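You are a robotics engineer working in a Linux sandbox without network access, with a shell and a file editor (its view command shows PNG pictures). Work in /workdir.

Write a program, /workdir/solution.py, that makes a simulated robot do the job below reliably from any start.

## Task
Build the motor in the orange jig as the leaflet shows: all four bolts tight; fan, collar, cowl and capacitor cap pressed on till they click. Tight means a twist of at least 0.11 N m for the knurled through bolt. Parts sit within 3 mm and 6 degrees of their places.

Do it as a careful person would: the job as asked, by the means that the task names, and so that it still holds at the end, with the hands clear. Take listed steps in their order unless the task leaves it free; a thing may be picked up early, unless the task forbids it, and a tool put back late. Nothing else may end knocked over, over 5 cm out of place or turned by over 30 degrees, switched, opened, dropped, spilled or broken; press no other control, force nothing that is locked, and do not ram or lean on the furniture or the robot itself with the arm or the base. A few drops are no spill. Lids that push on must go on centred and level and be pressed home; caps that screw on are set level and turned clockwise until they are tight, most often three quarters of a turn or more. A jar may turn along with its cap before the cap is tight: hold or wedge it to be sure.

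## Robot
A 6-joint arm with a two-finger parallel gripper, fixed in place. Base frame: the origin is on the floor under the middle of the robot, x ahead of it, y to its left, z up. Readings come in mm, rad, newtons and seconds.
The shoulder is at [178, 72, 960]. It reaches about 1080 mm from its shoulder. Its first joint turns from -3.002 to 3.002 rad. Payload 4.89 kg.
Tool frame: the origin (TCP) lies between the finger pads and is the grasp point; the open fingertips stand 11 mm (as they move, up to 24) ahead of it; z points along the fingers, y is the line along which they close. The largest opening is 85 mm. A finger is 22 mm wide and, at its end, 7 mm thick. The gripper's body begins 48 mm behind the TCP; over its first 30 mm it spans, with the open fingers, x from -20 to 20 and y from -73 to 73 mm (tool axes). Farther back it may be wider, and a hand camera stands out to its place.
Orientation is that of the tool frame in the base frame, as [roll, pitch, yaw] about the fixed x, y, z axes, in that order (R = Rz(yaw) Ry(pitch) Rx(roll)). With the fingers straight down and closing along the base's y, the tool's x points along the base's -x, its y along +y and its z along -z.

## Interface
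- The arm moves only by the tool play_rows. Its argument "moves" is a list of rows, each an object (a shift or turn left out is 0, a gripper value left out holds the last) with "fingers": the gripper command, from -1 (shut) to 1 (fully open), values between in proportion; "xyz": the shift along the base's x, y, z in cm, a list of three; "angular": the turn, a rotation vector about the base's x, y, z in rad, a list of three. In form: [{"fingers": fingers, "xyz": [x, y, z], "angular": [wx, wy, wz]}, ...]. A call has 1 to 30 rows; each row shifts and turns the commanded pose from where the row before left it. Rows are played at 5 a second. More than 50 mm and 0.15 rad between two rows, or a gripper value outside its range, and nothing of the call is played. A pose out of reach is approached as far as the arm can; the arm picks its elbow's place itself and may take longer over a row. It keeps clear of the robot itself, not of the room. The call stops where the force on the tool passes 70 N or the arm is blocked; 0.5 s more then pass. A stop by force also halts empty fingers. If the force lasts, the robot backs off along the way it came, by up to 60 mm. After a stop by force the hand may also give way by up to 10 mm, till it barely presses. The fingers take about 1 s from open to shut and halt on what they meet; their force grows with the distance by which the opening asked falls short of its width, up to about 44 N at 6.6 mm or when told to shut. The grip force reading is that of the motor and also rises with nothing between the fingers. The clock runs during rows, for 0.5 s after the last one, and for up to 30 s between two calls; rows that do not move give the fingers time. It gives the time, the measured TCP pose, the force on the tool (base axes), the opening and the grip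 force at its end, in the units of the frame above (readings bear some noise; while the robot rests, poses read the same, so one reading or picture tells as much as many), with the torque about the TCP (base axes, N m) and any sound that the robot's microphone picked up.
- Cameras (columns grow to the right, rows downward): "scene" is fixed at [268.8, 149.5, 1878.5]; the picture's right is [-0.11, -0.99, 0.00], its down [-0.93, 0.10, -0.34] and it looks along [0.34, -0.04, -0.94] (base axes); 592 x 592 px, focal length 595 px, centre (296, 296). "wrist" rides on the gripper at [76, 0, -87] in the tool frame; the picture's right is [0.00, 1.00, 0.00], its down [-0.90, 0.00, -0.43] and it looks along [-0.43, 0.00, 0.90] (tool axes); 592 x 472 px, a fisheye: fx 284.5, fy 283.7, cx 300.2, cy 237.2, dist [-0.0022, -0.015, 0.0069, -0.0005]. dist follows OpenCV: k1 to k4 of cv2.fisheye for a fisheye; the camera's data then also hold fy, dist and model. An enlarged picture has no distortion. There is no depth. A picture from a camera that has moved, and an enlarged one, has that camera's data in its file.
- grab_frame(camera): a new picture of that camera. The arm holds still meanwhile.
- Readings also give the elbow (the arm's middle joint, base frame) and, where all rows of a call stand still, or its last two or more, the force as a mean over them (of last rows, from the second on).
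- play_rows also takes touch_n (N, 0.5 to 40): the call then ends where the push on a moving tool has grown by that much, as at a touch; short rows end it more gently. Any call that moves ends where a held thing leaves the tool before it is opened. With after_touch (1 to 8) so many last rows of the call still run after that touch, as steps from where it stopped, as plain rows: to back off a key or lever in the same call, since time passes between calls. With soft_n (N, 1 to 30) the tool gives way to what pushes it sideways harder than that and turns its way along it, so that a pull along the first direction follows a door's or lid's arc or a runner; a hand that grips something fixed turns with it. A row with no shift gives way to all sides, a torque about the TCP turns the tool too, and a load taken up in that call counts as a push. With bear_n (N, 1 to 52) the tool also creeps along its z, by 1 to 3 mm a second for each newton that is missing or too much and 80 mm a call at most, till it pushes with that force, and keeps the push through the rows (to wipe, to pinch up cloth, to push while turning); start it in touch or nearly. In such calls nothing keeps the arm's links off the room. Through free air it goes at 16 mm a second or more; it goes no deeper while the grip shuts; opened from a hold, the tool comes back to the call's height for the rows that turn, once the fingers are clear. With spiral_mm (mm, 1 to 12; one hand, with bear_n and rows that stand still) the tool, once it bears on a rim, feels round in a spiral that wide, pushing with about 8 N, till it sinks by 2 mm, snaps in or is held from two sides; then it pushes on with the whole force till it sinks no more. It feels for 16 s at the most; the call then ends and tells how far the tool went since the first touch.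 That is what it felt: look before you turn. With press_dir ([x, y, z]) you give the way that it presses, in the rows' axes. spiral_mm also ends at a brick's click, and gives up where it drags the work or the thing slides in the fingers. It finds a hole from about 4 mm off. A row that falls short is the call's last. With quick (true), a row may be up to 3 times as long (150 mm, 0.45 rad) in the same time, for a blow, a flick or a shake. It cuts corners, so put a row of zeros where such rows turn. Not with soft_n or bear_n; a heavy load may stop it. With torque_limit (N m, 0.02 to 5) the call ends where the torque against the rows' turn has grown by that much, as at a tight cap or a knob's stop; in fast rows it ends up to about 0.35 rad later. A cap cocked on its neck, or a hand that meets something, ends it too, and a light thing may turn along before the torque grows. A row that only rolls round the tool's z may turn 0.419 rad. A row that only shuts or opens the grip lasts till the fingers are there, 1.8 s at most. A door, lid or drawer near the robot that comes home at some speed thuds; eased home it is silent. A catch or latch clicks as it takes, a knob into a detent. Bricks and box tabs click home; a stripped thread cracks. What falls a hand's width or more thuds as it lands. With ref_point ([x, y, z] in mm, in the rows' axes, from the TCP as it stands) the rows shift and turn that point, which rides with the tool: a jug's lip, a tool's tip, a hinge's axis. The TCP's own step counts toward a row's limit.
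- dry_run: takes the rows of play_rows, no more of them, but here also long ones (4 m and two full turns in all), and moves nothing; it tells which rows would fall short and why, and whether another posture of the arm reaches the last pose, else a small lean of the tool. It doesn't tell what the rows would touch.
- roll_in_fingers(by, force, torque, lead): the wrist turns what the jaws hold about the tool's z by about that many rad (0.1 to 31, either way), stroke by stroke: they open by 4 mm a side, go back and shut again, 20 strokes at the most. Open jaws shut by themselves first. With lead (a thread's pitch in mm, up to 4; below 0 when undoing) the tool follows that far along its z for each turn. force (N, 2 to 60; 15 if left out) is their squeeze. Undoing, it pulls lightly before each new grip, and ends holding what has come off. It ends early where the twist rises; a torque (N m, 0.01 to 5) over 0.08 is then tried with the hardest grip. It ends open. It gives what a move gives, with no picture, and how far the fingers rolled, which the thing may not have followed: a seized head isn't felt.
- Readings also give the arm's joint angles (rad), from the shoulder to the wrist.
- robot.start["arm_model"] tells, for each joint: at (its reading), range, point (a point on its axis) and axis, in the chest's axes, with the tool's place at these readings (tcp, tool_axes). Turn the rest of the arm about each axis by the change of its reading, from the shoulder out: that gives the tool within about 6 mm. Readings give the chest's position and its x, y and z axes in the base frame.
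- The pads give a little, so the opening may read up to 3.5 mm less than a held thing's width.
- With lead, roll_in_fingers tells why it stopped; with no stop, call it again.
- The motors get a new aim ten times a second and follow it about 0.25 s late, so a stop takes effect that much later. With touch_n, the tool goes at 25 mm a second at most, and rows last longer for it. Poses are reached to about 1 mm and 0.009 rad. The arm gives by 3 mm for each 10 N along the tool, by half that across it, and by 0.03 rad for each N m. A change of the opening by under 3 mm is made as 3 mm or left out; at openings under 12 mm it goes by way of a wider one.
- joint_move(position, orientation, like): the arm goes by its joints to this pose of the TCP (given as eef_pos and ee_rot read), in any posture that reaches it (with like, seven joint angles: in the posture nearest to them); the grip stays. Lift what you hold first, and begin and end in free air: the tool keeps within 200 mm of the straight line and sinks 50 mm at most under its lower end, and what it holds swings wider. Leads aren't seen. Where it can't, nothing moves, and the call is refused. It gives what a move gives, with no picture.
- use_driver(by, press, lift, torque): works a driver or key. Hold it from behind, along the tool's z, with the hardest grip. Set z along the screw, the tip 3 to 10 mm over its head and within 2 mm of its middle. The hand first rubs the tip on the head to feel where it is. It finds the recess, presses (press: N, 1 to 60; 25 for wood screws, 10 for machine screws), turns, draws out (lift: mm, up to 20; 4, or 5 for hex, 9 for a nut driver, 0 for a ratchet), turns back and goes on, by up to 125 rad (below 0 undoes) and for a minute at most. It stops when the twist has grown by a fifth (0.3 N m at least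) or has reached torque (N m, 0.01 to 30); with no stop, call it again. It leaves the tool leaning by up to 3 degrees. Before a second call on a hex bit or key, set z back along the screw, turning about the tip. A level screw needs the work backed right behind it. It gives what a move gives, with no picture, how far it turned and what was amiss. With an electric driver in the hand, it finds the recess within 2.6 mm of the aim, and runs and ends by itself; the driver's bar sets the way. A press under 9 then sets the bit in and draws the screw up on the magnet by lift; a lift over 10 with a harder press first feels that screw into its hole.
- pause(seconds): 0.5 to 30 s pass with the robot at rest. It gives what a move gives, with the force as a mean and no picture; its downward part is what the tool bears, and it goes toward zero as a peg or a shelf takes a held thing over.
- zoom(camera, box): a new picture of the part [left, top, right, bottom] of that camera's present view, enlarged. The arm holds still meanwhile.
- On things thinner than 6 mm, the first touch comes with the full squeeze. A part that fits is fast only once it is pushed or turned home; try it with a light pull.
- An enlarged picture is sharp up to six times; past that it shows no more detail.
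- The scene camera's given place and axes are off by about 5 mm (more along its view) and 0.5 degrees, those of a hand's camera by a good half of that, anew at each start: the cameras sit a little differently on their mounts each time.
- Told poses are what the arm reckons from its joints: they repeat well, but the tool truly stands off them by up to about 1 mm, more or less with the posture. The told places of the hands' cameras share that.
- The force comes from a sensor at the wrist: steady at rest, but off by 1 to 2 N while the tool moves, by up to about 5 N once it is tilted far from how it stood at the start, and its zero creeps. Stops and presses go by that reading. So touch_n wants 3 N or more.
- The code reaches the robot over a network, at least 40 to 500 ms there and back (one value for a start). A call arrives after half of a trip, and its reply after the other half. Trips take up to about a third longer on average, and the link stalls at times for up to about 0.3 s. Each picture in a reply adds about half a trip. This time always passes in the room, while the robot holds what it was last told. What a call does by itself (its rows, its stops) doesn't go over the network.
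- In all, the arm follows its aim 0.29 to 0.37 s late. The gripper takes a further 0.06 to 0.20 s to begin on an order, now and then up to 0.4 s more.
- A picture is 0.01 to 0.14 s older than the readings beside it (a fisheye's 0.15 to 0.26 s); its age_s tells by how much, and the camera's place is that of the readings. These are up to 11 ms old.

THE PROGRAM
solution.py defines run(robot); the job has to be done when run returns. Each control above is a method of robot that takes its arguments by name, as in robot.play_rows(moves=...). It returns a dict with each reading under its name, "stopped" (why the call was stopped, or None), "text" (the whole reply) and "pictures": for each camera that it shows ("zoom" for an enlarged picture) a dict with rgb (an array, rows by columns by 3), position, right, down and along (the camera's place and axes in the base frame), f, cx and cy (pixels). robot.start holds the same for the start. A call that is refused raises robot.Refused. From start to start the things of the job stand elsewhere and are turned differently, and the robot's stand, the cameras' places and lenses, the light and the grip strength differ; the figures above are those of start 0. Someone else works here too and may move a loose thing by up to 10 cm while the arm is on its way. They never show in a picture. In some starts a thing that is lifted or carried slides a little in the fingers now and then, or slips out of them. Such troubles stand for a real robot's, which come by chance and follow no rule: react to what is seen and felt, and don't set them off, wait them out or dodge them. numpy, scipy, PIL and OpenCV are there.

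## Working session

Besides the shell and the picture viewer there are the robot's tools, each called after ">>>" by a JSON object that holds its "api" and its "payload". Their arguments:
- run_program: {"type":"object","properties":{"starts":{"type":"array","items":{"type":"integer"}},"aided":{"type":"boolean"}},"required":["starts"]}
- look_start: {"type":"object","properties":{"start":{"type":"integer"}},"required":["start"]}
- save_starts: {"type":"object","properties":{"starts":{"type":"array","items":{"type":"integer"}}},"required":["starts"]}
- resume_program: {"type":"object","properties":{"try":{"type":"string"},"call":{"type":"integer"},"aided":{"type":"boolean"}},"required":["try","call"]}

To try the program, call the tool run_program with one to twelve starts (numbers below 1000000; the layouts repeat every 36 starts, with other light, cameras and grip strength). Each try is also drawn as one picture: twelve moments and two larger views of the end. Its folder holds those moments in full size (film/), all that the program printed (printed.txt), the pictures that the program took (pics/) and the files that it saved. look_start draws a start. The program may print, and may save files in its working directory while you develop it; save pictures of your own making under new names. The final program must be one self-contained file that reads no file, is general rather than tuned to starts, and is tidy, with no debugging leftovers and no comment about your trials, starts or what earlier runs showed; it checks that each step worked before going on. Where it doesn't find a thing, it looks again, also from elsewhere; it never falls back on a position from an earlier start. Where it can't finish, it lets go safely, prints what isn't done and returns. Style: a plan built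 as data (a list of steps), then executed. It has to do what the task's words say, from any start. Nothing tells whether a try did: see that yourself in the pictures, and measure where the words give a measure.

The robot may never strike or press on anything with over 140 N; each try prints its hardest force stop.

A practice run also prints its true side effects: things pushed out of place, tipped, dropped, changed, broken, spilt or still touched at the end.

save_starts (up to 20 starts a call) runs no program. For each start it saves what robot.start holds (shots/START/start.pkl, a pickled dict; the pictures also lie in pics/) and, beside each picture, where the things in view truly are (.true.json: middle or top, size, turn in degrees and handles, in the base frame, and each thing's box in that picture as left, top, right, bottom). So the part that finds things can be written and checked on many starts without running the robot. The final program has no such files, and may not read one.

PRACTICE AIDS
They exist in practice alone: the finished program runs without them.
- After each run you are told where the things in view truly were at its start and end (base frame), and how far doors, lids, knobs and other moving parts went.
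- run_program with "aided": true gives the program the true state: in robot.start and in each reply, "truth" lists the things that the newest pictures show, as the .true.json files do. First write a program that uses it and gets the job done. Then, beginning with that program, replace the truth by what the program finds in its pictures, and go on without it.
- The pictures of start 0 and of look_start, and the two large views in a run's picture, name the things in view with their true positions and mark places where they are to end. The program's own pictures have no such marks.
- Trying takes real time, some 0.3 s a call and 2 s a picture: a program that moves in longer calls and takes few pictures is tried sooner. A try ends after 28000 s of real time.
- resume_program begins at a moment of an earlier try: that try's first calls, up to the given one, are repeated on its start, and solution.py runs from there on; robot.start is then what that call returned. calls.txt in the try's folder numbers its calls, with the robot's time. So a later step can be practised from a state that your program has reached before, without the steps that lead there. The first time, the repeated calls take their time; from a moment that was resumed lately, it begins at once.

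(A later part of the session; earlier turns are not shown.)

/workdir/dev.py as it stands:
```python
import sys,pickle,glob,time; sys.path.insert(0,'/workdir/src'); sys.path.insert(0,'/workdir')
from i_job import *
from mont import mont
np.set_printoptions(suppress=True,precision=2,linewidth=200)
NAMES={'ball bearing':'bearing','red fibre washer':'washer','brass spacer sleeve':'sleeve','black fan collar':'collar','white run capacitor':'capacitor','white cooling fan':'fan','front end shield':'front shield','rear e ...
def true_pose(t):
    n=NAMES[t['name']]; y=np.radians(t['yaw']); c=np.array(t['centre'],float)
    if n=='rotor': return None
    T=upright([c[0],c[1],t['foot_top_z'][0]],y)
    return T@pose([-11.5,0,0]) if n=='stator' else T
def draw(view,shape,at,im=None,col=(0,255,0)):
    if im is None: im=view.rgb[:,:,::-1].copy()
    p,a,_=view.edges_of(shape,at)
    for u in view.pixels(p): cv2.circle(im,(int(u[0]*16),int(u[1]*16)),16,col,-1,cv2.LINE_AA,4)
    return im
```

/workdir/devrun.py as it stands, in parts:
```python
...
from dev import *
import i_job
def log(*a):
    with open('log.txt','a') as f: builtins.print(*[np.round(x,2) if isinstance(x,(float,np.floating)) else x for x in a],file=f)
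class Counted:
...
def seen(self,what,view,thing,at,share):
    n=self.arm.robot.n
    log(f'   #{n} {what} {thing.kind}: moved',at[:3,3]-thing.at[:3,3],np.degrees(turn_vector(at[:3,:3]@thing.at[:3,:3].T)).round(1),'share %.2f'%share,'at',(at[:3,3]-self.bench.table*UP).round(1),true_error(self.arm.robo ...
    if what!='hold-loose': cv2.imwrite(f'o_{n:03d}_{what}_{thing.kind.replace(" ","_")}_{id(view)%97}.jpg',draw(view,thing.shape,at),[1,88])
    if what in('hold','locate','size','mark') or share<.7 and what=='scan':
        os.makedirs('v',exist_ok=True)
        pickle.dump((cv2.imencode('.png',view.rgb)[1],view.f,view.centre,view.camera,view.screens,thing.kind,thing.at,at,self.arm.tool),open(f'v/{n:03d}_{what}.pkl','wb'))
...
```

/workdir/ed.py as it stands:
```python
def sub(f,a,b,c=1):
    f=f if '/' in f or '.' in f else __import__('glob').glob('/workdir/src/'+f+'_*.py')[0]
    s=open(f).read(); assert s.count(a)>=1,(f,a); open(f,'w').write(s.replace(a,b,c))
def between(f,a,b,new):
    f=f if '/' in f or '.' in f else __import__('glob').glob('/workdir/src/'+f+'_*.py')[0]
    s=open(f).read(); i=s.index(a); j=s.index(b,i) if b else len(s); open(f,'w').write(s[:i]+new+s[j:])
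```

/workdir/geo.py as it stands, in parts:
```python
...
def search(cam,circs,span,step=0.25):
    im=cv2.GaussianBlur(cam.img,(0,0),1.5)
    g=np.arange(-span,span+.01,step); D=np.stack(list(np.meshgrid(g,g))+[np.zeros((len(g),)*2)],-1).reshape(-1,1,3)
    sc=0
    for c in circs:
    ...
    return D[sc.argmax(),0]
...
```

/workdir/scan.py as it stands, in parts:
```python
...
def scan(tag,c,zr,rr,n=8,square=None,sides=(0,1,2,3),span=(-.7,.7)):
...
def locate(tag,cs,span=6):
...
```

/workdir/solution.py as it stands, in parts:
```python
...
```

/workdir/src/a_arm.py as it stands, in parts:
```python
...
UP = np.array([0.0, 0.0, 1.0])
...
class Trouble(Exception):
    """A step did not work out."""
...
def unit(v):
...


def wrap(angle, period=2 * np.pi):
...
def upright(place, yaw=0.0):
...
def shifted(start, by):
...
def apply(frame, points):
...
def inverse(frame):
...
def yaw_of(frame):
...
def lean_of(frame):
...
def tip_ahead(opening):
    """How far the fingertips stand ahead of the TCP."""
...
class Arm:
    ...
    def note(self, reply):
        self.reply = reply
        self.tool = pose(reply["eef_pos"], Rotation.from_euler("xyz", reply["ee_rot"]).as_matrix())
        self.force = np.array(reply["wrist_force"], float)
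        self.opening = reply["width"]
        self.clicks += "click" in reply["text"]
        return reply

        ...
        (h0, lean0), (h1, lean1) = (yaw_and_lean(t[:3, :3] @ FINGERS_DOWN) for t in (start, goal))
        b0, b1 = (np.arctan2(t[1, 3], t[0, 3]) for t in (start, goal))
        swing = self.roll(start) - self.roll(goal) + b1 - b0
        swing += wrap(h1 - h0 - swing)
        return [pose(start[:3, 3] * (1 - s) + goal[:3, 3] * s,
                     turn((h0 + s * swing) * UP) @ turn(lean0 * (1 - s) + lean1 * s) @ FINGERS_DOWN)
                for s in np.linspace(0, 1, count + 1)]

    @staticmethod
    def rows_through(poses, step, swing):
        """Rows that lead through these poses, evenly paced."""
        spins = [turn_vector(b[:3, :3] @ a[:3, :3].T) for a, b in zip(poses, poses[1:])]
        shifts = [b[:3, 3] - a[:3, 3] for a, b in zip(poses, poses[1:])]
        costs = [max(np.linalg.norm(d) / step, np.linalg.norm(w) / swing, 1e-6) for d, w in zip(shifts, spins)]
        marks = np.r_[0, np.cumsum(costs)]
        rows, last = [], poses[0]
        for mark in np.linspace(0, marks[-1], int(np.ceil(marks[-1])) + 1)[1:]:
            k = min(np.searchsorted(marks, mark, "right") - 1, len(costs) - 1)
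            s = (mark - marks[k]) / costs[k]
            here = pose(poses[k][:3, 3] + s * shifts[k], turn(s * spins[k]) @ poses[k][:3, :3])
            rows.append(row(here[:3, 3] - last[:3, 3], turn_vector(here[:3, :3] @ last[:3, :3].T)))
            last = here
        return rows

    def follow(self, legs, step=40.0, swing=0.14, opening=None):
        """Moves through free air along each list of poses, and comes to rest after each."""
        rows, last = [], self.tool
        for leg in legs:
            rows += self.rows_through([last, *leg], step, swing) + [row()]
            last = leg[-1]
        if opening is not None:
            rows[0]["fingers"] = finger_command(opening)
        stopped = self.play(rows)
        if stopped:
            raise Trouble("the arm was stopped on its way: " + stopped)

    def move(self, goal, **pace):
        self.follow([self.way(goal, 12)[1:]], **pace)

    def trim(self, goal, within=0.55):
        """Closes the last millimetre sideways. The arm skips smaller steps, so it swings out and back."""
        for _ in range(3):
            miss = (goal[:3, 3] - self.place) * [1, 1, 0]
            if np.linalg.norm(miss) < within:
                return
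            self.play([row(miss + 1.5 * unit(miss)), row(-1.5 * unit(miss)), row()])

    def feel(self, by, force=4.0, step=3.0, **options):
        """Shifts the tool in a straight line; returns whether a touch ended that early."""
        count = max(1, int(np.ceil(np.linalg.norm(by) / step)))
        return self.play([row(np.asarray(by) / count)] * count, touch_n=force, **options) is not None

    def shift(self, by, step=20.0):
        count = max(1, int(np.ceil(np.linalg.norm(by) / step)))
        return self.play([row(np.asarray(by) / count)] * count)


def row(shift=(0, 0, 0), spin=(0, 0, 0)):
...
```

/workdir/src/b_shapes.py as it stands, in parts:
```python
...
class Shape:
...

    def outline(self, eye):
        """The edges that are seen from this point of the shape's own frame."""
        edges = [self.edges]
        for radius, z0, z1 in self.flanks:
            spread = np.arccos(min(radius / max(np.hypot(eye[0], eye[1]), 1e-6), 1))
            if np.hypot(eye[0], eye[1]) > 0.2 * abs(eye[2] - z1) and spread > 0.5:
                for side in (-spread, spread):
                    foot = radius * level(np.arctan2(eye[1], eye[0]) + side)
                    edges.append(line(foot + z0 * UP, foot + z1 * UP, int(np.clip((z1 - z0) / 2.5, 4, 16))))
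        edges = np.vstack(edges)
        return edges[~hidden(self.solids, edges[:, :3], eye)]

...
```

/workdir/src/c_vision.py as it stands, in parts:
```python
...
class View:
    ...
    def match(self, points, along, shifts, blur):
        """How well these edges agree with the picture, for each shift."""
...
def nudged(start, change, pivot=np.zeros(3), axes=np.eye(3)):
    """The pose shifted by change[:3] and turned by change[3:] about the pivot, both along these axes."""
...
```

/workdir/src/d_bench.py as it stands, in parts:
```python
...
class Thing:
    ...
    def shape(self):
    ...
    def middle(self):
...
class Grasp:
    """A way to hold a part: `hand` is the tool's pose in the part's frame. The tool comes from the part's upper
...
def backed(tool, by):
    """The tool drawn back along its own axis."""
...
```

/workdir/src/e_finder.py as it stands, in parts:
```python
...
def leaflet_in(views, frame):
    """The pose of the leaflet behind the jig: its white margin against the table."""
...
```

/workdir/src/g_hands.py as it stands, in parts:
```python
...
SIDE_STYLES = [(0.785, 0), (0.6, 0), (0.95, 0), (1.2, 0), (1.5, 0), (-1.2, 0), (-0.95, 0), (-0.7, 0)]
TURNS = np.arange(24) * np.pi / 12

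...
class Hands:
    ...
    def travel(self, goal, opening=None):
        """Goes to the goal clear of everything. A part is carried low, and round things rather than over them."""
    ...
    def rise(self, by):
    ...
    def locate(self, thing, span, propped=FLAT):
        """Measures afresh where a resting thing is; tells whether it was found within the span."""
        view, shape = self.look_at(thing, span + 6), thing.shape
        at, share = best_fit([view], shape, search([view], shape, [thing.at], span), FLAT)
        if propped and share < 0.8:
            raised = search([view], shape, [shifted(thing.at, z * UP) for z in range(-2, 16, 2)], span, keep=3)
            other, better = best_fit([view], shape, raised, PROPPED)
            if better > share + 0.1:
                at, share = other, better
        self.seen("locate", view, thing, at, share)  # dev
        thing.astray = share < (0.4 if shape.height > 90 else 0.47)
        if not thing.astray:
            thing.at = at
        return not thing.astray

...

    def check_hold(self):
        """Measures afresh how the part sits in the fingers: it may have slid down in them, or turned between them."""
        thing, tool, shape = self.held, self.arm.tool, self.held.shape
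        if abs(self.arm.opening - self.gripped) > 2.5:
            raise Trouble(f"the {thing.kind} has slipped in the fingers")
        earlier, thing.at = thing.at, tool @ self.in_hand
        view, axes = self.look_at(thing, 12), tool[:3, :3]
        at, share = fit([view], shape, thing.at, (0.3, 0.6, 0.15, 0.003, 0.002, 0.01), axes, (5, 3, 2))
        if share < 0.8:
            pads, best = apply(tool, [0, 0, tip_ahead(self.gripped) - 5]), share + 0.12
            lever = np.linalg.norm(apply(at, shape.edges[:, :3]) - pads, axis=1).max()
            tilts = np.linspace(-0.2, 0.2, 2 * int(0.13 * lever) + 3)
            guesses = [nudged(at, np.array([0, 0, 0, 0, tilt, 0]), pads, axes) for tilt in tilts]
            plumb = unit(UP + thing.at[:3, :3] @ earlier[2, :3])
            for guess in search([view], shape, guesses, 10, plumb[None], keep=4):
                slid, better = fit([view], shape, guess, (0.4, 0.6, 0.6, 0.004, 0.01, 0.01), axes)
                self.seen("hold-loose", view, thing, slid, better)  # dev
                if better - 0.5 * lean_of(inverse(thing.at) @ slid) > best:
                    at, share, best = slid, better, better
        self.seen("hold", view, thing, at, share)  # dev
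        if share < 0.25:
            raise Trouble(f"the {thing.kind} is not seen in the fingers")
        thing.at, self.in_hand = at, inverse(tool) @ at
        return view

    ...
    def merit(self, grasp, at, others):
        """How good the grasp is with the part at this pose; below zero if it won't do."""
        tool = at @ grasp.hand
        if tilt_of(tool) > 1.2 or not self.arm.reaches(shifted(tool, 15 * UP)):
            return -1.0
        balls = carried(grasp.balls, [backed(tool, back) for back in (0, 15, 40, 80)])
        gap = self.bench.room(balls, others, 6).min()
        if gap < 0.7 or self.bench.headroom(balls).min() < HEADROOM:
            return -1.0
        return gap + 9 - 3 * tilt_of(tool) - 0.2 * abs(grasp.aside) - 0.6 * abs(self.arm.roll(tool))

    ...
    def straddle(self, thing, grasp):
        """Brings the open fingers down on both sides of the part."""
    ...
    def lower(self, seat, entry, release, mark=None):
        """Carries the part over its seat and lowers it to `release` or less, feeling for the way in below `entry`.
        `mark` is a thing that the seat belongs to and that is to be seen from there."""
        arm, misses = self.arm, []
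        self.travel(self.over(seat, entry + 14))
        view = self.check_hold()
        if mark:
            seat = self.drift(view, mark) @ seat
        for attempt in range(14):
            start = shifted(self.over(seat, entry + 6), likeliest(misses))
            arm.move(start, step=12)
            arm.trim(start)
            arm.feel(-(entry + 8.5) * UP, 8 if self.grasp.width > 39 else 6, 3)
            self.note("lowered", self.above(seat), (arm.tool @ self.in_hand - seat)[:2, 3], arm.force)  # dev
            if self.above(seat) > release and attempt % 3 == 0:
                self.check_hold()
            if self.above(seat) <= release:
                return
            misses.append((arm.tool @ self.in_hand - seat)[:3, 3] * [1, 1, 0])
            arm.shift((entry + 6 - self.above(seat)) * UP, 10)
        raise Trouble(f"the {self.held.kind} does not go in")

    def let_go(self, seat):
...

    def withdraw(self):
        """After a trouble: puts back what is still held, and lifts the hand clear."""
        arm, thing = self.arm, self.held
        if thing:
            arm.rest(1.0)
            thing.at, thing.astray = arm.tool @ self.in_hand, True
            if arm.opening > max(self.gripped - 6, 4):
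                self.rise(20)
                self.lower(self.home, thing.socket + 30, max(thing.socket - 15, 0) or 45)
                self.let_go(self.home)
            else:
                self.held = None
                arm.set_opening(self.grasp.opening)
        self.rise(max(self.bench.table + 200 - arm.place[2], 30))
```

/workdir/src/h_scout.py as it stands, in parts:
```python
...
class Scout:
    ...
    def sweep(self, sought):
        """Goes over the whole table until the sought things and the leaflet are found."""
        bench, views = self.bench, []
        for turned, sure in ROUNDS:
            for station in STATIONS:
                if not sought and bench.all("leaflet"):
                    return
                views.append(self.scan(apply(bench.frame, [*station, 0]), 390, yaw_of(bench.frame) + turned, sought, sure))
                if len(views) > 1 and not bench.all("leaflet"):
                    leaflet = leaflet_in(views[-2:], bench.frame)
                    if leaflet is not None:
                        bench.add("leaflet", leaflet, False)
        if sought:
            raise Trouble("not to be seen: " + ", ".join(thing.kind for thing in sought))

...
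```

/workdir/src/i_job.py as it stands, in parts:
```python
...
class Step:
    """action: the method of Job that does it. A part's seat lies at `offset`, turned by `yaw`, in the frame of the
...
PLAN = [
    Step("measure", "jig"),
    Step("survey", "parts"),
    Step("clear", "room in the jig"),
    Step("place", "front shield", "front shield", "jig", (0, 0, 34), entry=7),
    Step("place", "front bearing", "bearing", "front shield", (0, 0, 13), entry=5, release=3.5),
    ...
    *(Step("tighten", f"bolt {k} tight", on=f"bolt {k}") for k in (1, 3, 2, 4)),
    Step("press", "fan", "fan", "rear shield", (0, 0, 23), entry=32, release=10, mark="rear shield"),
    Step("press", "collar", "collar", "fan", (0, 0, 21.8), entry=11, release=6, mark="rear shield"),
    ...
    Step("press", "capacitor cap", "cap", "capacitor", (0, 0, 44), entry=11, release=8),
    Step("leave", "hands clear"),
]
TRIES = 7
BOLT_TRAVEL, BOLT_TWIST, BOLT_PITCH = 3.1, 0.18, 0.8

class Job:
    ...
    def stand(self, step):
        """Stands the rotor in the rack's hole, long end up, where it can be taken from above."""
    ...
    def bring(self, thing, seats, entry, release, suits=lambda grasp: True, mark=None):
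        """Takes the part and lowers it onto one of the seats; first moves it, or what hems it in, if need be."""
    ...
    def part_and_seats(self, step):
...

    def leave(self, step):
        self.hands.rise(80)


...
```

>>> {"api": "run_program", "payload": {"starts": [1,2,4,5,6,7], "aided": true}}

```text
start 1: the program ran to its end; ended at 48 s after 9 calls; force stops 0; side effects: none; picture: runs/028_start1/film.png
truly, at the start (base frame, mm): front end shield middle [312.0, 525.0, 749.0], turned -60.0 degrees; ball bearing middle [347.0, 610.0, 744.0], turned 49.0 degrees; teal motor stator middle [442.0, 708.0, 777.0], turned 55.0 degrees; motor rotor middle [589.0, 352.0, 760.0], turned 115.0 degrees; brass spacer sleeve middle [857.0, 438.0, 749.0], turned 61.0 degrees; ball bearing middle [666.0, 573.0, 744.0], turned 36.0 degrees; red fibre washer middle [738.0, 279.0, 755.0], turned -56.0 degrees; rear end shield middle [182.0, 691.0, 750.0], turned -39.0 degrees; white run capacitor middle [684.0, 189.0, 767.0], turned -62.0 degrees; knurled through bolt middle [711.0, 434.0, 790.0], turned -45.0 degrees; knurled through bolt middle [734.0, 412.0, 790.0], turned -45.0 degrees; knurled through bolt middle [757.0, 389.0, 790.0], turned -45.0 degrees; knurled through bolt middle [779.0, 366.0, 790.0], turned -45.0 degrees; white cooling fan middle [434.0, 360.0, 751.0], turned -45.0 degrees; black fan collar middle [474.0, 426.0, 744.0], turned -10.0 degrees; teal fan cowl middle [309.0, 821.0, 769.0], turned -119.0 degrees
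truly, at the end (base frame, mm): front end shield middle [312.0, 525.0, 749.0], turned -60.0 degrees; ball bearing middle [347.0, 610.0, 744.0], turned 49.0 degrees; teal motor stator middle [442.0, 708.0, 777.0], turned 55.0 degrees; motor rotor middle [589.0, 352.0, 760.0], turned 115.0 degrees; brass spacer sleeve middle [857.0, 438.0, 749.0], turned 61.0 degrees; ball bearing middle [666.0, 573.0, 744.0], turned 36.0 degrees; red fibre washer middle [738.0, 279.0, 755.0], turned -56.0 degrees; rear end shield middle [182.0, 691.0, 750.0], turned -39.0 degrees; white run capacitor middle [684.0, 189.0, 767.0], turned -62.0 degrees; knurled through bolt middle [711.0, 434.0, 790.0], turned -45.0 degrees; knurled through bolt middle [734.0, 412.0, 790.0], turned -45.0 degrees; knurled through bolt middle [757.0, 389.0, 790.0], turned -45.0 degrees; knurled through bolt middle [779.0, 366.0, 790.0], turned -45.0 degrees; white cooling fan middle [434.0, 360.0, 751.0], turned -45.0 degrees; black fan collar middle [474.0, 426.0, 744.0], turned -10.0 degrees; teal fan cowl middle [309.0, 821.0, 769.0], turned -119.0 degrees
846 865 [(3.7, [0.2, -0.1, 0.0], -2.585, 2.745, None), (3.7, [0.0, 0.1, 0.2], 2.745, -2.595, None)]

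start 2: the program ran to its end; ended at 47 s after 9 calls; force stops 0; side effects: none; picture: runs/028_start2/film.png
truly, at the start (base frame, mm): front end shield middle [194.0, 552.0, 749.0], turned -23.0 degrees; ball bearing middle [531.0, 398.0, 744.0], turned -77.0 degrees; teal motor stator middle [368.0, 638.0, 777.0], turned -141.0 degrees; motor rotor middle [756.0, 184.0, 760.0], turned 180.0 degrees; brass spacer sleeve middle [309.0, 378.0, 749.0], turned 90.0 degrees; ball bearing middle [784.0, 491.0, 744.0], turned -70.0 degrees; red fibre washer middle [534.0, 228.0, 755.0], turned -58.0 degrees; rear end shield middle [241.0, 732.0, 750.0], turned 76.0 degrees; white run capacitor middle [440.0, 333.0, 767.0], turned 81.0 degrees; knurled through bolt middle [640.0, 434.0, 790.0], turned -45.0 degrees; knurled through bolt middle [663.0, 412.0, 790.0], turned -45.0 degrees; knurled through bolt middle [686.0, 389.0, 790.0], turned -45.0 degrees; knurled through bolt middle [708.0, 367.0, 790.0], turned -45.0 degrees; white cooling fan middle [617.0, 309.0, 751.0], turned 14.0 degrees; black fan collar middle [501.0, 646.0, 744.0], turned -86.0 degrees; teal fan cowl middle [207.0, 937.0, 769.0], turned 51.0 degrees
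truly, at the end (base frame, mm): front end shield middle [194.0, 552.0, 749.0], turned -23.0 degrees; ball bearing middle [531.0, 398.0, 744.0], turned -77.0 degrees; teal motor stator middle [368.0, 638.0, 777.0], turned -141.0 degrees; motor rotor middle [756.0, 184.0, 760.0], turned 180.0 degrees; brass spacer sleeve middle [309.0, 378.0, 749.0], turned 90.0 degrees; ball bearing middle [784.0, 491.0, 744.0], turned -70.0 degrees; red fibre washer middle [534.0, 228.0, 755.0], turned -58.0 degrees; rear end shield middle [241.0, 732.0, 750.0], turned 76.0 degrees; white run capacitor middle [440.0, 333.0, 767.0], turned 81.0 degrees; knurled through bolt middle [640.0, 434.0, 790.0], turned -45.0 degrees; knurled through bolt middle [663.0, 412.0, 790.0], turned -45.0 degrees; knurled through bolt middle [686.0, 389.0, 790.0], turned -45.0 degrees; knurled through bolt middle [708.0, 367.0, 790.0], turned -45.0 degrees; white cooling fan middle [617.0, 309.0, 751.0], turned 14.0 degrees; black fan collar middle [501.0, 646.0, 744.0], turned -86.0 degrees; teal fan cowl middle [207.0, 937.0, 769.0], turned 51.0 degrees
854 873 [(3.7, [0.0, -0.1, -0.1], -2.649, 2.686, None), (3.7, [0.1, 0.2, -0.1], 2.686, -2.646, None)]

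start 4: the program ran to its end; ended at 45 s after 9 calls; force stops 0; side effects: none; picture: runs/028_start4/film.png
truly, at the start (base frame, mm): front end shield middle [358.0, 458.0, 749.0], turned 20.0 degrees; ball bearing middle [702.0, 530.0, 744.0], turned -140.0 degrees; teal motor stator middle [371.0, 734.0, 777.0], turned 151.0 degrees; motor rotor middle [591.0, 585.0, 760.0], turned -52.0 degrees; brass spacer sleeve middle [835.0, 381.0, 749.0], turned 102.0 degrees; ball bearing middle [476.0, 388.0, 744.0], turned 152.0 degrees; red fibre washer middle [714.0, 298.0, 755.0], turned -79.0 degrees; rear end shield middle [156.0, 676.0, 750.0], turned -73.0 degrees; white run capacitor middle [675.0, 380.0, 767.0], turned -177.0 degrees; knurled through bolt middle [711.0, 434.0, 790.0], turned -45.0 degrees; knurled through bolt middle [734.0, 412.0, 790.0], turned -45.0 degrees; knurled through bolt middle [757.0, 389.0, 790.0], turned -45.0 degrees; knurled through bolt middle [779.0, 366.0, 790.0], turned -45.0 degrees; white cooling fan middle [448.0, 614.0, 751.0], turned -127.0 degrees; black fan collar middle [570.0, 292.0, 744.0], turned -14.0 degrees; teal fan cowl middle [266.0, 861.0, 769.0], turned 131.0 degrees
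truly, at the end (base frame, mm): front end shield middle [358.0, 458.0, 749.0], turned 20.0 degrees; ball bearing middle [702.0, 530.0, 744.0], turned -140.0 degrees; teal motor stator middle [371.0, 734.0, 777.0], turned 151.0 degrees; motor rotor middle [591.0, 585.0, 760.0], turned -52.0 degrees; brass spacer sleeve middle [835.0, 381.0, 749.0], turned 102.0 degrees; ball bearing middle [476.0, 388.0, 744.0], turned 152.0 degrees; red fibre washer middle [714.0, 298.0, 755.0], turned -79.0 degrees; rear end shield middle [156.0, 676.0, 750.0], turned -73.0 degrees; white run capacitor middle [675.0, 380.0, 767.0], turned -177.0 degrees; knurled through bolt middle [711.0, 434.0, 790.0], turned -45.0 degrees; knurled through bolt middle [734.0, 412.0, 790.0], turned -45.0 degrees; knurled through bolt middle [757.0, 389.0, 790.0], turned -45.0 degrees; knurled through bolt middle [779.0, 366.0, 790.0], turned -45.0 degrees; white cooling fan middle [448.0, 614.0, 751.0], turned -127.0 degrees; black fan collar middle [570.0, 292.0, 744.0], turned -14.0 degrees; teal fan cowl middle [266.0, 861.0, 769.0], turned 131.0 degrees
846 864 [(3.4, [0.1, -0.1, 0.1], -2.627, 2.705, None), (3.5, [-0.1, 0.3, -0.1], 2.705, -2.623, None)]

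start 5: the program ran to its end; ended at 46 s after 9 calls; force stops 0; side effects: none; picture: runs/028_start5/film.png
truly, at the start (base frame, mm): front end shield middle [372.0, 898.0, 749.0], turned -150.0 degrees; ball bearing middle [782.0, 375.0, 744.0], turned 31.0 degrees; teal motor stator middle [406.0, 706.0, 777.0], turned 88.0 degrees; motor rotor middle [891.0, 337.0, 760.0], turned -26.0 degrees; brass spacer sleeve middle [565.0, 459.0, 749.0], turned 133.0 degrees; ball bearing middle [750.0, 276.0, 744.0], turned 103.0 degrees; red fibre washer middle [703.0, 231.0, 755.0], turned -41.0 degrees; rear end shield middle [426.0, 506.0, 750.0], turned 134.0 degrees; white run capacitor middle [712.0, 423.0, 767.0], turned 147.0 degrees; knurled through bolt middle [747.0, 470.0, 790.0], turned -45.0 degrees; knurled through bolt middle [769.0, 447.0, 790.0], turned -45.0 degrees; knurled through bolt middle [792.0, 424.0, 790.0], turned -45.0 degrees; knurled through bolt middle [815.0, 402.0, 790.0], turned -45.0 degrees; white cooling fan middle [625.0, 354.0, 751.0], turned 164.0 degrees; black fan collar middle [669.0, 652.0, 744.0], turned -33.0 degrees; teal fan cowl middle [218.0, 776.0, 769.0], turned -109.0 degrees
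truly, at the end (base frame, mm): front end shield middle [372.0, 898.0, 749.0], turned -150.0 degrees; ball bearing middle [782.0, 375.0, 744.0], turned 31.0 degrees; teal motor stator middle [406.0, 706.0, 777.0], turned 88.0 degrees; motor rotor middle [891.0, 337.0, 760.0], turned -26.0 degrees; brass spacer sleeve middle [565.0, 459.0, 749.0], turned 133.0 degrees; ball bearing middle [750.0, 276.0, 744.0], turned 103.0 degrees; red fibre washer middle [703.0, 231.0, 755.0], turned -41.0 degrees; rear end shield middle [426.0, 506.0, 750.0], turned 134.0 degrees; white run capacitor middle [712.0, 423.0, 767.0], turned 147.0 degrees; knurled through bolt middle [747.0, 470.0, 790.0], turned -45.0 degrees; knurled through bolt middle [769.0, 447.0, 790.0], turned -45.0 degrees; knurled through bolt middle [792.0, 424.0, 790.0], turned -45.0 degrees; knurled through bolt middle [815.0, 402.0, 790.0], turned -45.0 degrees; white cooling fan middle [625.0, 354.0, 751.0], turned 164.0 degrees; black fan collar middle [669.0, 652.0, 744.0], turned -33.0 degrees; teal fan cowl middle [218.0, 776.0, 769.0], turned -109.0 degrees
855 874 [(3.5, [0.1, -0.1, -0.1], -2.601, 2.728, None), (3.5, [0.0, 0.3, 0.3], 2.728, -2.604, None)]

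start 6: the program ran to its end; ended at 47 s after 9 calls; force stops 0; side effects: none; picture: runs/028_start6/film.png
truly, at the start (base frame, mm): front end shield middle [212.0, 623.0, 749.0], turned -120.0 degrees; ball bearing middle [538.0, 416.0, 744.0], turned -101.0 degrees; teal motor stator middle [460.0, 667.0, 777.0], turned -75.0 degrees; motor rotor middle [485.0, 505.0, 766.0], turned -35.0 degrees; brass spacer sleeve middle [703.0, 152.0, 749.0], turned 98.0 degrees; ball bearing middle [598.0, 473.0, 744.0], turned 0.0 degrees; red fibre washer middle [653.0, 185.0, 755.0], turned -60.0 degrees; rear end shield middle [181.0, 879.0, 750.0], turned -136.0 degrees; white run capacitor middle [678.0, 409.0, 767.0], turned 16.0 degrees; knurled through bolt middle [711.0, 434.0, 790.0], turned -45.0 degrees; knurled through bolt middle [734.0, 412.0, 790.0], turned -45.0 degrees; knurled through bolt middle [757.0, 389.0, 790.0], turned -45.0 degrees; knurled through bolt middle [779.0, 366.0, 790.0], turned -45.0 degrees; white cooling fan middle [646.0, 318.0, 751.0], turned 29.0 degrees; black fan collar middle [583.0, 624.0, 744.0], turned 48.0 degrees; teal fan cowl middle [313.0, 746.0, 769.0], turned -21.0 degrees
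truly, at the end (base frame, mm): front end shield middle [212.0, 623.0, 749.0], turned -120.0 degrees; ball bearing middle [538.0, 416.0, 744.0], turned -101.0 degrees; teal motor stator middle [460.0, 667.0, 777.0], turned -75.0 degrees; motor rotor middle [485.0, 505.0, 766.0], turned -35.0 degrees; brass spacer sleeve middle [703.0, 152.0, 749.0], turned 98.0 degrees; ball bearing middle [598.0, 473.0, 744.0], turned 0.0 degrees; red fibre washer middle [653.0, 185.0, 755.0], turned -60.0 degrees; rear end shield middle [181.0, 879.0, 750.0], turned -136.0 degrees; white run capacitor middle [678.0, 409.0, 767.0], turned 16.0 degrees; knurled through bolt middle [711.0, 434.0, 790.0], turned -45.0 degrees; knurled through bolt middle [734.0, 412.0, 790.0], turned -45.0 degrees; knurled through bolt middle [757.0, 389.0, 790.0], turned -45.0 degrees; knurled through bolt middle [779.0, 366.0, 790.0], turned -45.0 degrees; white cooling fan middle [646.0, 318.0, 751.0], turned 29.0 degrees; black fan collar middle [583.0, 624.0, 744.0], turned 48.0 degrees; teal fan cowl middle [313.0, 746.0, 769.0], turned -21.0 degrees
846 864 [(3.6, [0.0, -0.1, 0.0], -2.557, 2.775, None), (3.5, [-0.1, 0.0, 0.1], 2.775, -2.559, None)]

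start 7: the program ran to its end; ended at 46 s after 9 calls; force stops 0; side effects: none; picture: runs/028_start7/film.png
truly, at the start (base frame, mm): front end shield middle [307.0, 594.0, 749.0], turned 12.0 degrees; ball bearing middle [651.0, 260.0, 744.0], turned 85.0 degrees; teal motor stator middle [376.0, 745.0, 777.0], turned 96.0 degrees; motor rotor middle [605.0, 654.0, 760.0], turned -162.0 degrees; brass spacer sleeve middle [769.0, 504.0, 749.0], turned 168.0 degrees; ball bearing middle [688.0, 548.0, 744.0], turned 100.0 degrees; red fibre washer middle [539.0, 243.0, 755.0], turned -57.0 degrees; rear end shield middle [164.0, 728.0, 750.0], turned -19.0 degrees; white run capacitor middle [657.0, 604.0, 767.0], turned 129.0 degrees; knurled through bolt middle [676.0, 470.0, 790.0], turned -45.0 degrees; knurled through bolt middle [699.0, 447.0, 790.0], turned -45.0 degrees; knurled through bolt middle [721.0, 424.0, 790.0], turned -45.0 degrees; knurled through bolt middle [744.0, 402.0, 790.0], turned -45.0 degrees; white cooling fan middle [766.0, 305.0, 751.0], turned 5.0 degrees; black fan collar middle [515.0, 623.0, 744.0], turned -107.0 degrees; teal fan cowl middle [314.0, 943.0, 769.0], turned -152.0 degrees
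truly, at the end (base frame, mm): front end shield middle [307.0, 594.0, 749.0], turned 12.0 degrees; ball bearing middle [651.0, 260.0, 744.0], turned 85.0 degrees; teal motor stator middle [376.0, 745.0, 777.0], turned 96.0 degrees; motor rotor middle [605.0, 654.0, 760.0], turned -162.0 degrees; brass spacer sleeve middle [769.0, 504.0, 749.0], turned 168.0 degrees; ball bearing middle [688.0, 548.0, 744.0], turned 100.0 degrees; red fibre washer middle [539.0, 243.0, 755.0], turned -57.0 degrees; rear end shield middle [164.0, 728.0, 750.0], turned -19.0 degrees; white run capacitor middle [657.0, 604.0, 767.0], turned 129.0 degrees; knurled through bolt middle [676.0, 470.0, 790.0], turned -45.0 degrees; knurled through bolt middle [699.0, 447.0, 790.0], turned -45.0 degrees; knurled through bolt middle [721.0, 424.0, 790.0], turned -45.0 degrees; knurled through bolt middle [744.0, 402.0, 790.0], turned -45.0 degrees; white cooling fan middle [766.0, 305.0, 751.0], turned 5.0 degrees; black fan collar middle [515.0, 623.0, 744.0], turned -107.0 degrees; teal fan cowl middle [314.0, 943.0, 769.0], turned -152.0 degrees
846 864 [(3.6, [-0.2, 0.0, 0.1], -2.627, 2.709, None), (3.6, [0.0, 0.2, 0.0], 2.709, -2.625, None)]
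```

```bash
sed -n '20,45p' /tmp/ps.txt
```

```text
 0.8 12628 /process_api --firecracker-init --addr 0.0.0.0:2024 --max-ws-buffer-size 32768 --block-local-connec
 0.1     0 [kdamond.0]
 0.0     0 [kworker/1:2-cgroup_pidlist_destroy]

%CPU   RSS COMMAND
 0.8 12628 /process_api --firecracker-init --addr 0.0.0.0:2024 --max-ws-buffer-size 32768 --block-local-connec
 0.1     0 [kdamond.0]
 0.0     0 [kworker/1:2-mm_percpu_wq]

%CPU   RSS COMMAND

%CPU   RSS COMMAND

%CPU   RSS COMMAND
```

```bash
cd /workdir
python3 - <<'E'
from ed import *
sub('a','''        self.clicks += "click" in reply["text"]
''','''        heard = reply.get("heard", "")
        self.clicks += ("snap" in heard or "click" in heard) - ("pop" in heard)
''')
between('g','''        if share < 0.8:
            pads, best''','''        self.seen("hold", view''','''        if share < 0.8:
            pads, best = apply(tool, [0, 0, tip_ahead(self.gripped) - 5]), share + 0.12
            lever = np.linalg.norm(apply(at, shape.edges[:, :3]) - pads, axis=1).max()
            guesses = [nudged(at, np.array([0, 0, 0, 0, tilt, 0]), pads, axes)
                       for tilt in np.linspace(-0.2, 0.2, 2 * int(0.13 * lever) + 3)]
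            guesses += [at @ upright([0, 0, 0], twist) for twist in np.arange(-12, 13) * 0.03 if shape.period]
            if shape.slender and not doubtful and share > 0.35:
                ways, play = unit(UP + thing.at[:3, :3] @ earlier[2, :3])[None], 0.5
            else:
                ways, play = axes[:, [0, 2]].T, 2.0
            for guess in search([view], shape, guesses, 10, ways, keep=4):
                slid, better = fit([view], shape, guess, play * np.array([1, 1, 1, 0.008, 0.02, 0.02]), axes)
                self.seen("hold-loose", view, thing, slid, better)  # dev
                if better - 0.5 * lean_of(inverse(thing.at) @ slid) > best:
                    at, share, best = slid, better, better
''')
sub('g','''    def check_hold(self):
        """Measures afresh how the part sits in the fingers: it may have slid down in them, or turned between them."""''',
'''    def check_hold(self, doubtful=False):
        """Measures afresh how the part sits in the fingers, in which it may have slid or turned. A picture tells
        little of how far off a slender part is, so short of doubt that is taken to slide downward only."""''')
sub('g','''attempt % 3 == 0:
                self.check_hold()''','''attempt % 3 == 0:
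                self.check_hold(doubtful=attempt > 3)''')
sub('g','0.4 if shape.height > 90 else 0.47','0.4 if shape.slender else 0.47')
sub('b','''
    def outline(self''','''        self.slender = self.height > 3.5 * self.radius and bool(toppled)

    def outline(self''')
sub('g','(0, 15, 40, 80)','(0, 15, 40, 80, 115)')
sub('g','''    def withdraw(self):''','''    def press(self, thing, seat):
        """Pushes on the part's top with the fingertips, harder and harder, until it clicks."""
        arm, others, clicks = self.arm, self.bench.others(thing), self.arm.clicks
        grasp = max((Grasp(azimuth, 0, 2, thing.shape.height) for azimuth in TURNS),
                    key=lambda grasp: self.merit(grasp, seat, others))
        start = backed(seat @ grasp.hand, 18)
        self.travel(start, grasp.opening)
        arm.trim(start)
        arm.feel(-21 * UP, 5, 3)
        self.note("touched", arm.place[2] - start[2, 3] + 18)  # dev
        for force in PRESS_FORCES:
            if arm.clicks > clicks or arm.place[2] > start[2, 3] - 10:
                break
            arm.play([row()] * 4, bear_n=force)
            self.note("pressed", force, arm.place[2] - start[2, 3] + 18, arm.force)  # dev
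        arm.shift(20 * UP, 10)
        self.rise(25)

    def withdraw(self):''')
sub('g','''TURNS = np''','''PRESS_FORCES = (13, 21, 29, 37, 45, 52)
TURNS = np''')
sub('h','''                views.append(self.scan(apply(bench.frame, [*station, 0]), 390, yaw_of(bench.frame) + turned, sought, sure))
''','''                view = self.scan(apply(bench.frame, [*station, 0]), 390, yaw_of(bench.frame) + turned, sought, sure)
                views = views[-1:] + [view]
''')
sub('h','leaflet_in(views[-2:], bench.frame)','leaflet_in(views, bench.frame)')
between('i','''    Step("press", "fan"''','''    Step("leave"''','''    Step("press", "fan", "fan", "rear shield", (0, 0, 22.8), entry=32, release=5),
    Step("press", "collar", "collar", "rear shield", (0, 0, 45), entry=11, release=5),
    Step("press", "cowl", "cowl", "rear shield", (0, 0, 2.8), entry=52, release=6),
    Step("place", "capacitor", "capacitor", "stator", (*CUP, 9), entry=25, release=8),
    Step("press", "capacitor cap", "cap", "capacitor", (0, 0, 42.5), entry=13, release=8),
''')
between('i','''    @staticmethod
    def sits''','''    def leave''','''    @staticmethod
    def sits(thing, seat, proud=0.0):
        """Whether the part was last seen on this seat, or no more than `proud` over it."""
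        x, y, z = (thing.at - seat)[:3, 3]
        turned = wrap(yaw_of(thing.at) - yaw_of(seat), thing.shape.period) if thing.shape.period else 0.0
        slack = 3.0 if thing.shape.slender else 1.6
        return np.hypot(x, y) < 2.4 and -slack < z < slack + proud and lean_of(thing.at) < 0.07 and abs(turned) < 0.07

    def accept(self, thing, seat):
        """Checks that the part sits on its seat, and notes where exactly."""
        if not self.sits(thing, seat):
            self.hands.note("askew", (thing.at - seat)[:3, 3], lean_of(thing.at))  # dev
            raise Trouble(f"the {thing.kind} does not sit right")
        yaw = yaw_of(seat) + (wrap(yaw_of(thing.at) - yaw_of(seat), thing.shape.period) if thing.shape.period else 0.0)
        thing.at, thing.loose = upright(np.r_[thing.middle[:2], seat[2, 3]], yaw), False

    def put_on(self, thing, seats, step):
        self.bring(thing, seats, step.entry, step.release, mark=self.parts.get(step.mark))
        self.hands.let_go(self.seat)
        thing.socket = step.entry
        if not self.hands.locate(thing, 3, PROPPED):
            raise Trouble(f"the {thing.kind} is not on its seat")

    def place(self, step):
        thing, seats = self.part_and_seats(step)
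        if thing.kind == "rotor":
            self.stand(step)
        if not self.sits(thing, seats[0]):
            self.put_on(thing, seats, step)
        self.accept(thing, seats[0])

    def tighten(self, step):
        """Rolls the bolt's head between the fingers until the twist is reached with the head down on the shield."""
        arm, hands, bolt = self.arm, self.hands, self.parts[step.on]
        tight = self.parts["rear shield"].at[2, 3] + BOLT_TIGHT
        bolt.at = upright(bolt.at[:3, 3], np.arctan2(*(bolt.middle - arm.shoulder)[1::-1]))
        hands.straddle(bolt, Grasp(0.0, 0.0, *BOLT_GRIP))
        for _ in range(4):
            reply = arm.note(arm.robot.roll_in_fingers(by=31, force=15, torque=BOLT_TWIST, lead=BOLT_PITCH))
            if reply["stopped"]:
                break
        hands.rise(40)
        if "torque asked" not in (reply["stopped"] or ""):
            raise Trouble("the bolt does not come tight")
        bolt.at = shifted(bolt.at, (tight - bolt.at[2, 3]) * UP)
        if not hands.locate(bolt, 2, PROPPED) or bolt.at[2, 3] > tight + 1.6:
            raise Trouble("the bolt's head is not down on the shield")

    def press(self, step):
        """Puts the part on, and presses it until it has clicked."""
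        arm, hands = self.arm, self.hands
        thing, seats = self.part_and_seats(step)
        clicks = sum(earlier.action == "press" for earlier in PLAN[:PLAN.index(step) + 1])
        if arm.clicks < clicks:
            self.put_on(thing, seats, step)
            if not self.sits(thing, seats[0], step.release):
                raise Trouble(f"the {thing.kind} does not sit right")
        if arm.clicks < clicks:
            hands.press(thing, self.seat)
        if arm.clicks < clicks:
            raise Trouble(f"the {thing.kind} does not click")
        thing.at = self.seat
        hands.locate(thing, 3, PROPPED)
        hands.note("FINAL", (thing.at - self.seat)[:3, 3])  # dev
        thing.at, thing.loose, thing.astray = self.seat, False, False

''')
sub('i','BOLT_TRAVEL, BOLT_TWIST, BOLT_PITCH = 3.1, 0.18, 0.8','''# A bolt: where its tip ends up against the rear shield, the grip that clears the shaft, the twist (N m), the pitch.
BOLT_TIGHT, BOLT_GRIP, BOLT_TWIST, BOLT_PITCH = -72.4, (14.8, 87), 0.18, 0.8''')
sub('devrun.py','import i_job\n','import i_job\ncv2.setNumThreads(1)\n')
sub('devrun.py',"if what!='hold-loose': cv2.imwrite","if what!='hold-loose' and (what!='scan' or share>.45): cv2.imwrite")
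sub('devrun.py',"or share<.7 and what=='scan'","and share<.62")
sub('devrun.py',"if what in('hold','locate','size','mark') and","if what in('hold','locate','size') and")
E
cat > devsol.py <<'E'
import os,sys; os.environ['OPENBLAS_NUM_THREADS']='1'; sys.path.insert(0,'/workdir')
from devrun import run
E
cp devsol.py solution.py
cat > sm.sh <<'E'
#!/bin/bash
# sm.sh RUN : troubles and progress of each try of a batch
for d in $(ls -d /workdir/runs/$1_start* | sort -V); do echo "--- $(basename $d): $(grep '^==' $d/log.txt | tail -1 | cut -c4-)"; awk '/^ *#[0-9]+ /{match($0,/#[0-9]+/); n=substr($0,RSTART,RLENGTH)} /^!!/{print "  " n " " substr($0,4,110)}' $d/log.txt | uniq -f1 -c | sed 's/^ *//' ; done
E
chmod +x sm.sh; python3 - <<'E'
from devrun import *
print([k for k,s in SHAPES.items() if s.slender])
E
grep -h rolled runs/027_start0/log.txt | grep -v "#" | cut -c1-20 | tr '\n' ' '; df -h . | tail -1; du -sh runs
```

```text
['rotor', 'capacitor', 'bolt']
   rolled 18.5 None     rolled 6.89 the t    rolled 18.68 None    rolled 6.62 the t    rolled 18.5 None     rolled 6.89 the t    rolled 0.02 the t    rolled 0.02 the t    rolled 0.02 the t    rolled 0.02 the t    rolled 0.02 the t    rolled 0.02 the t    rolled 18.68 None    rolled 6.51 the t    rolled 0.35 the t    rolled 0.35 the t /dev/vda        252G  2.2G   80G   3% /
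364M	runs
```

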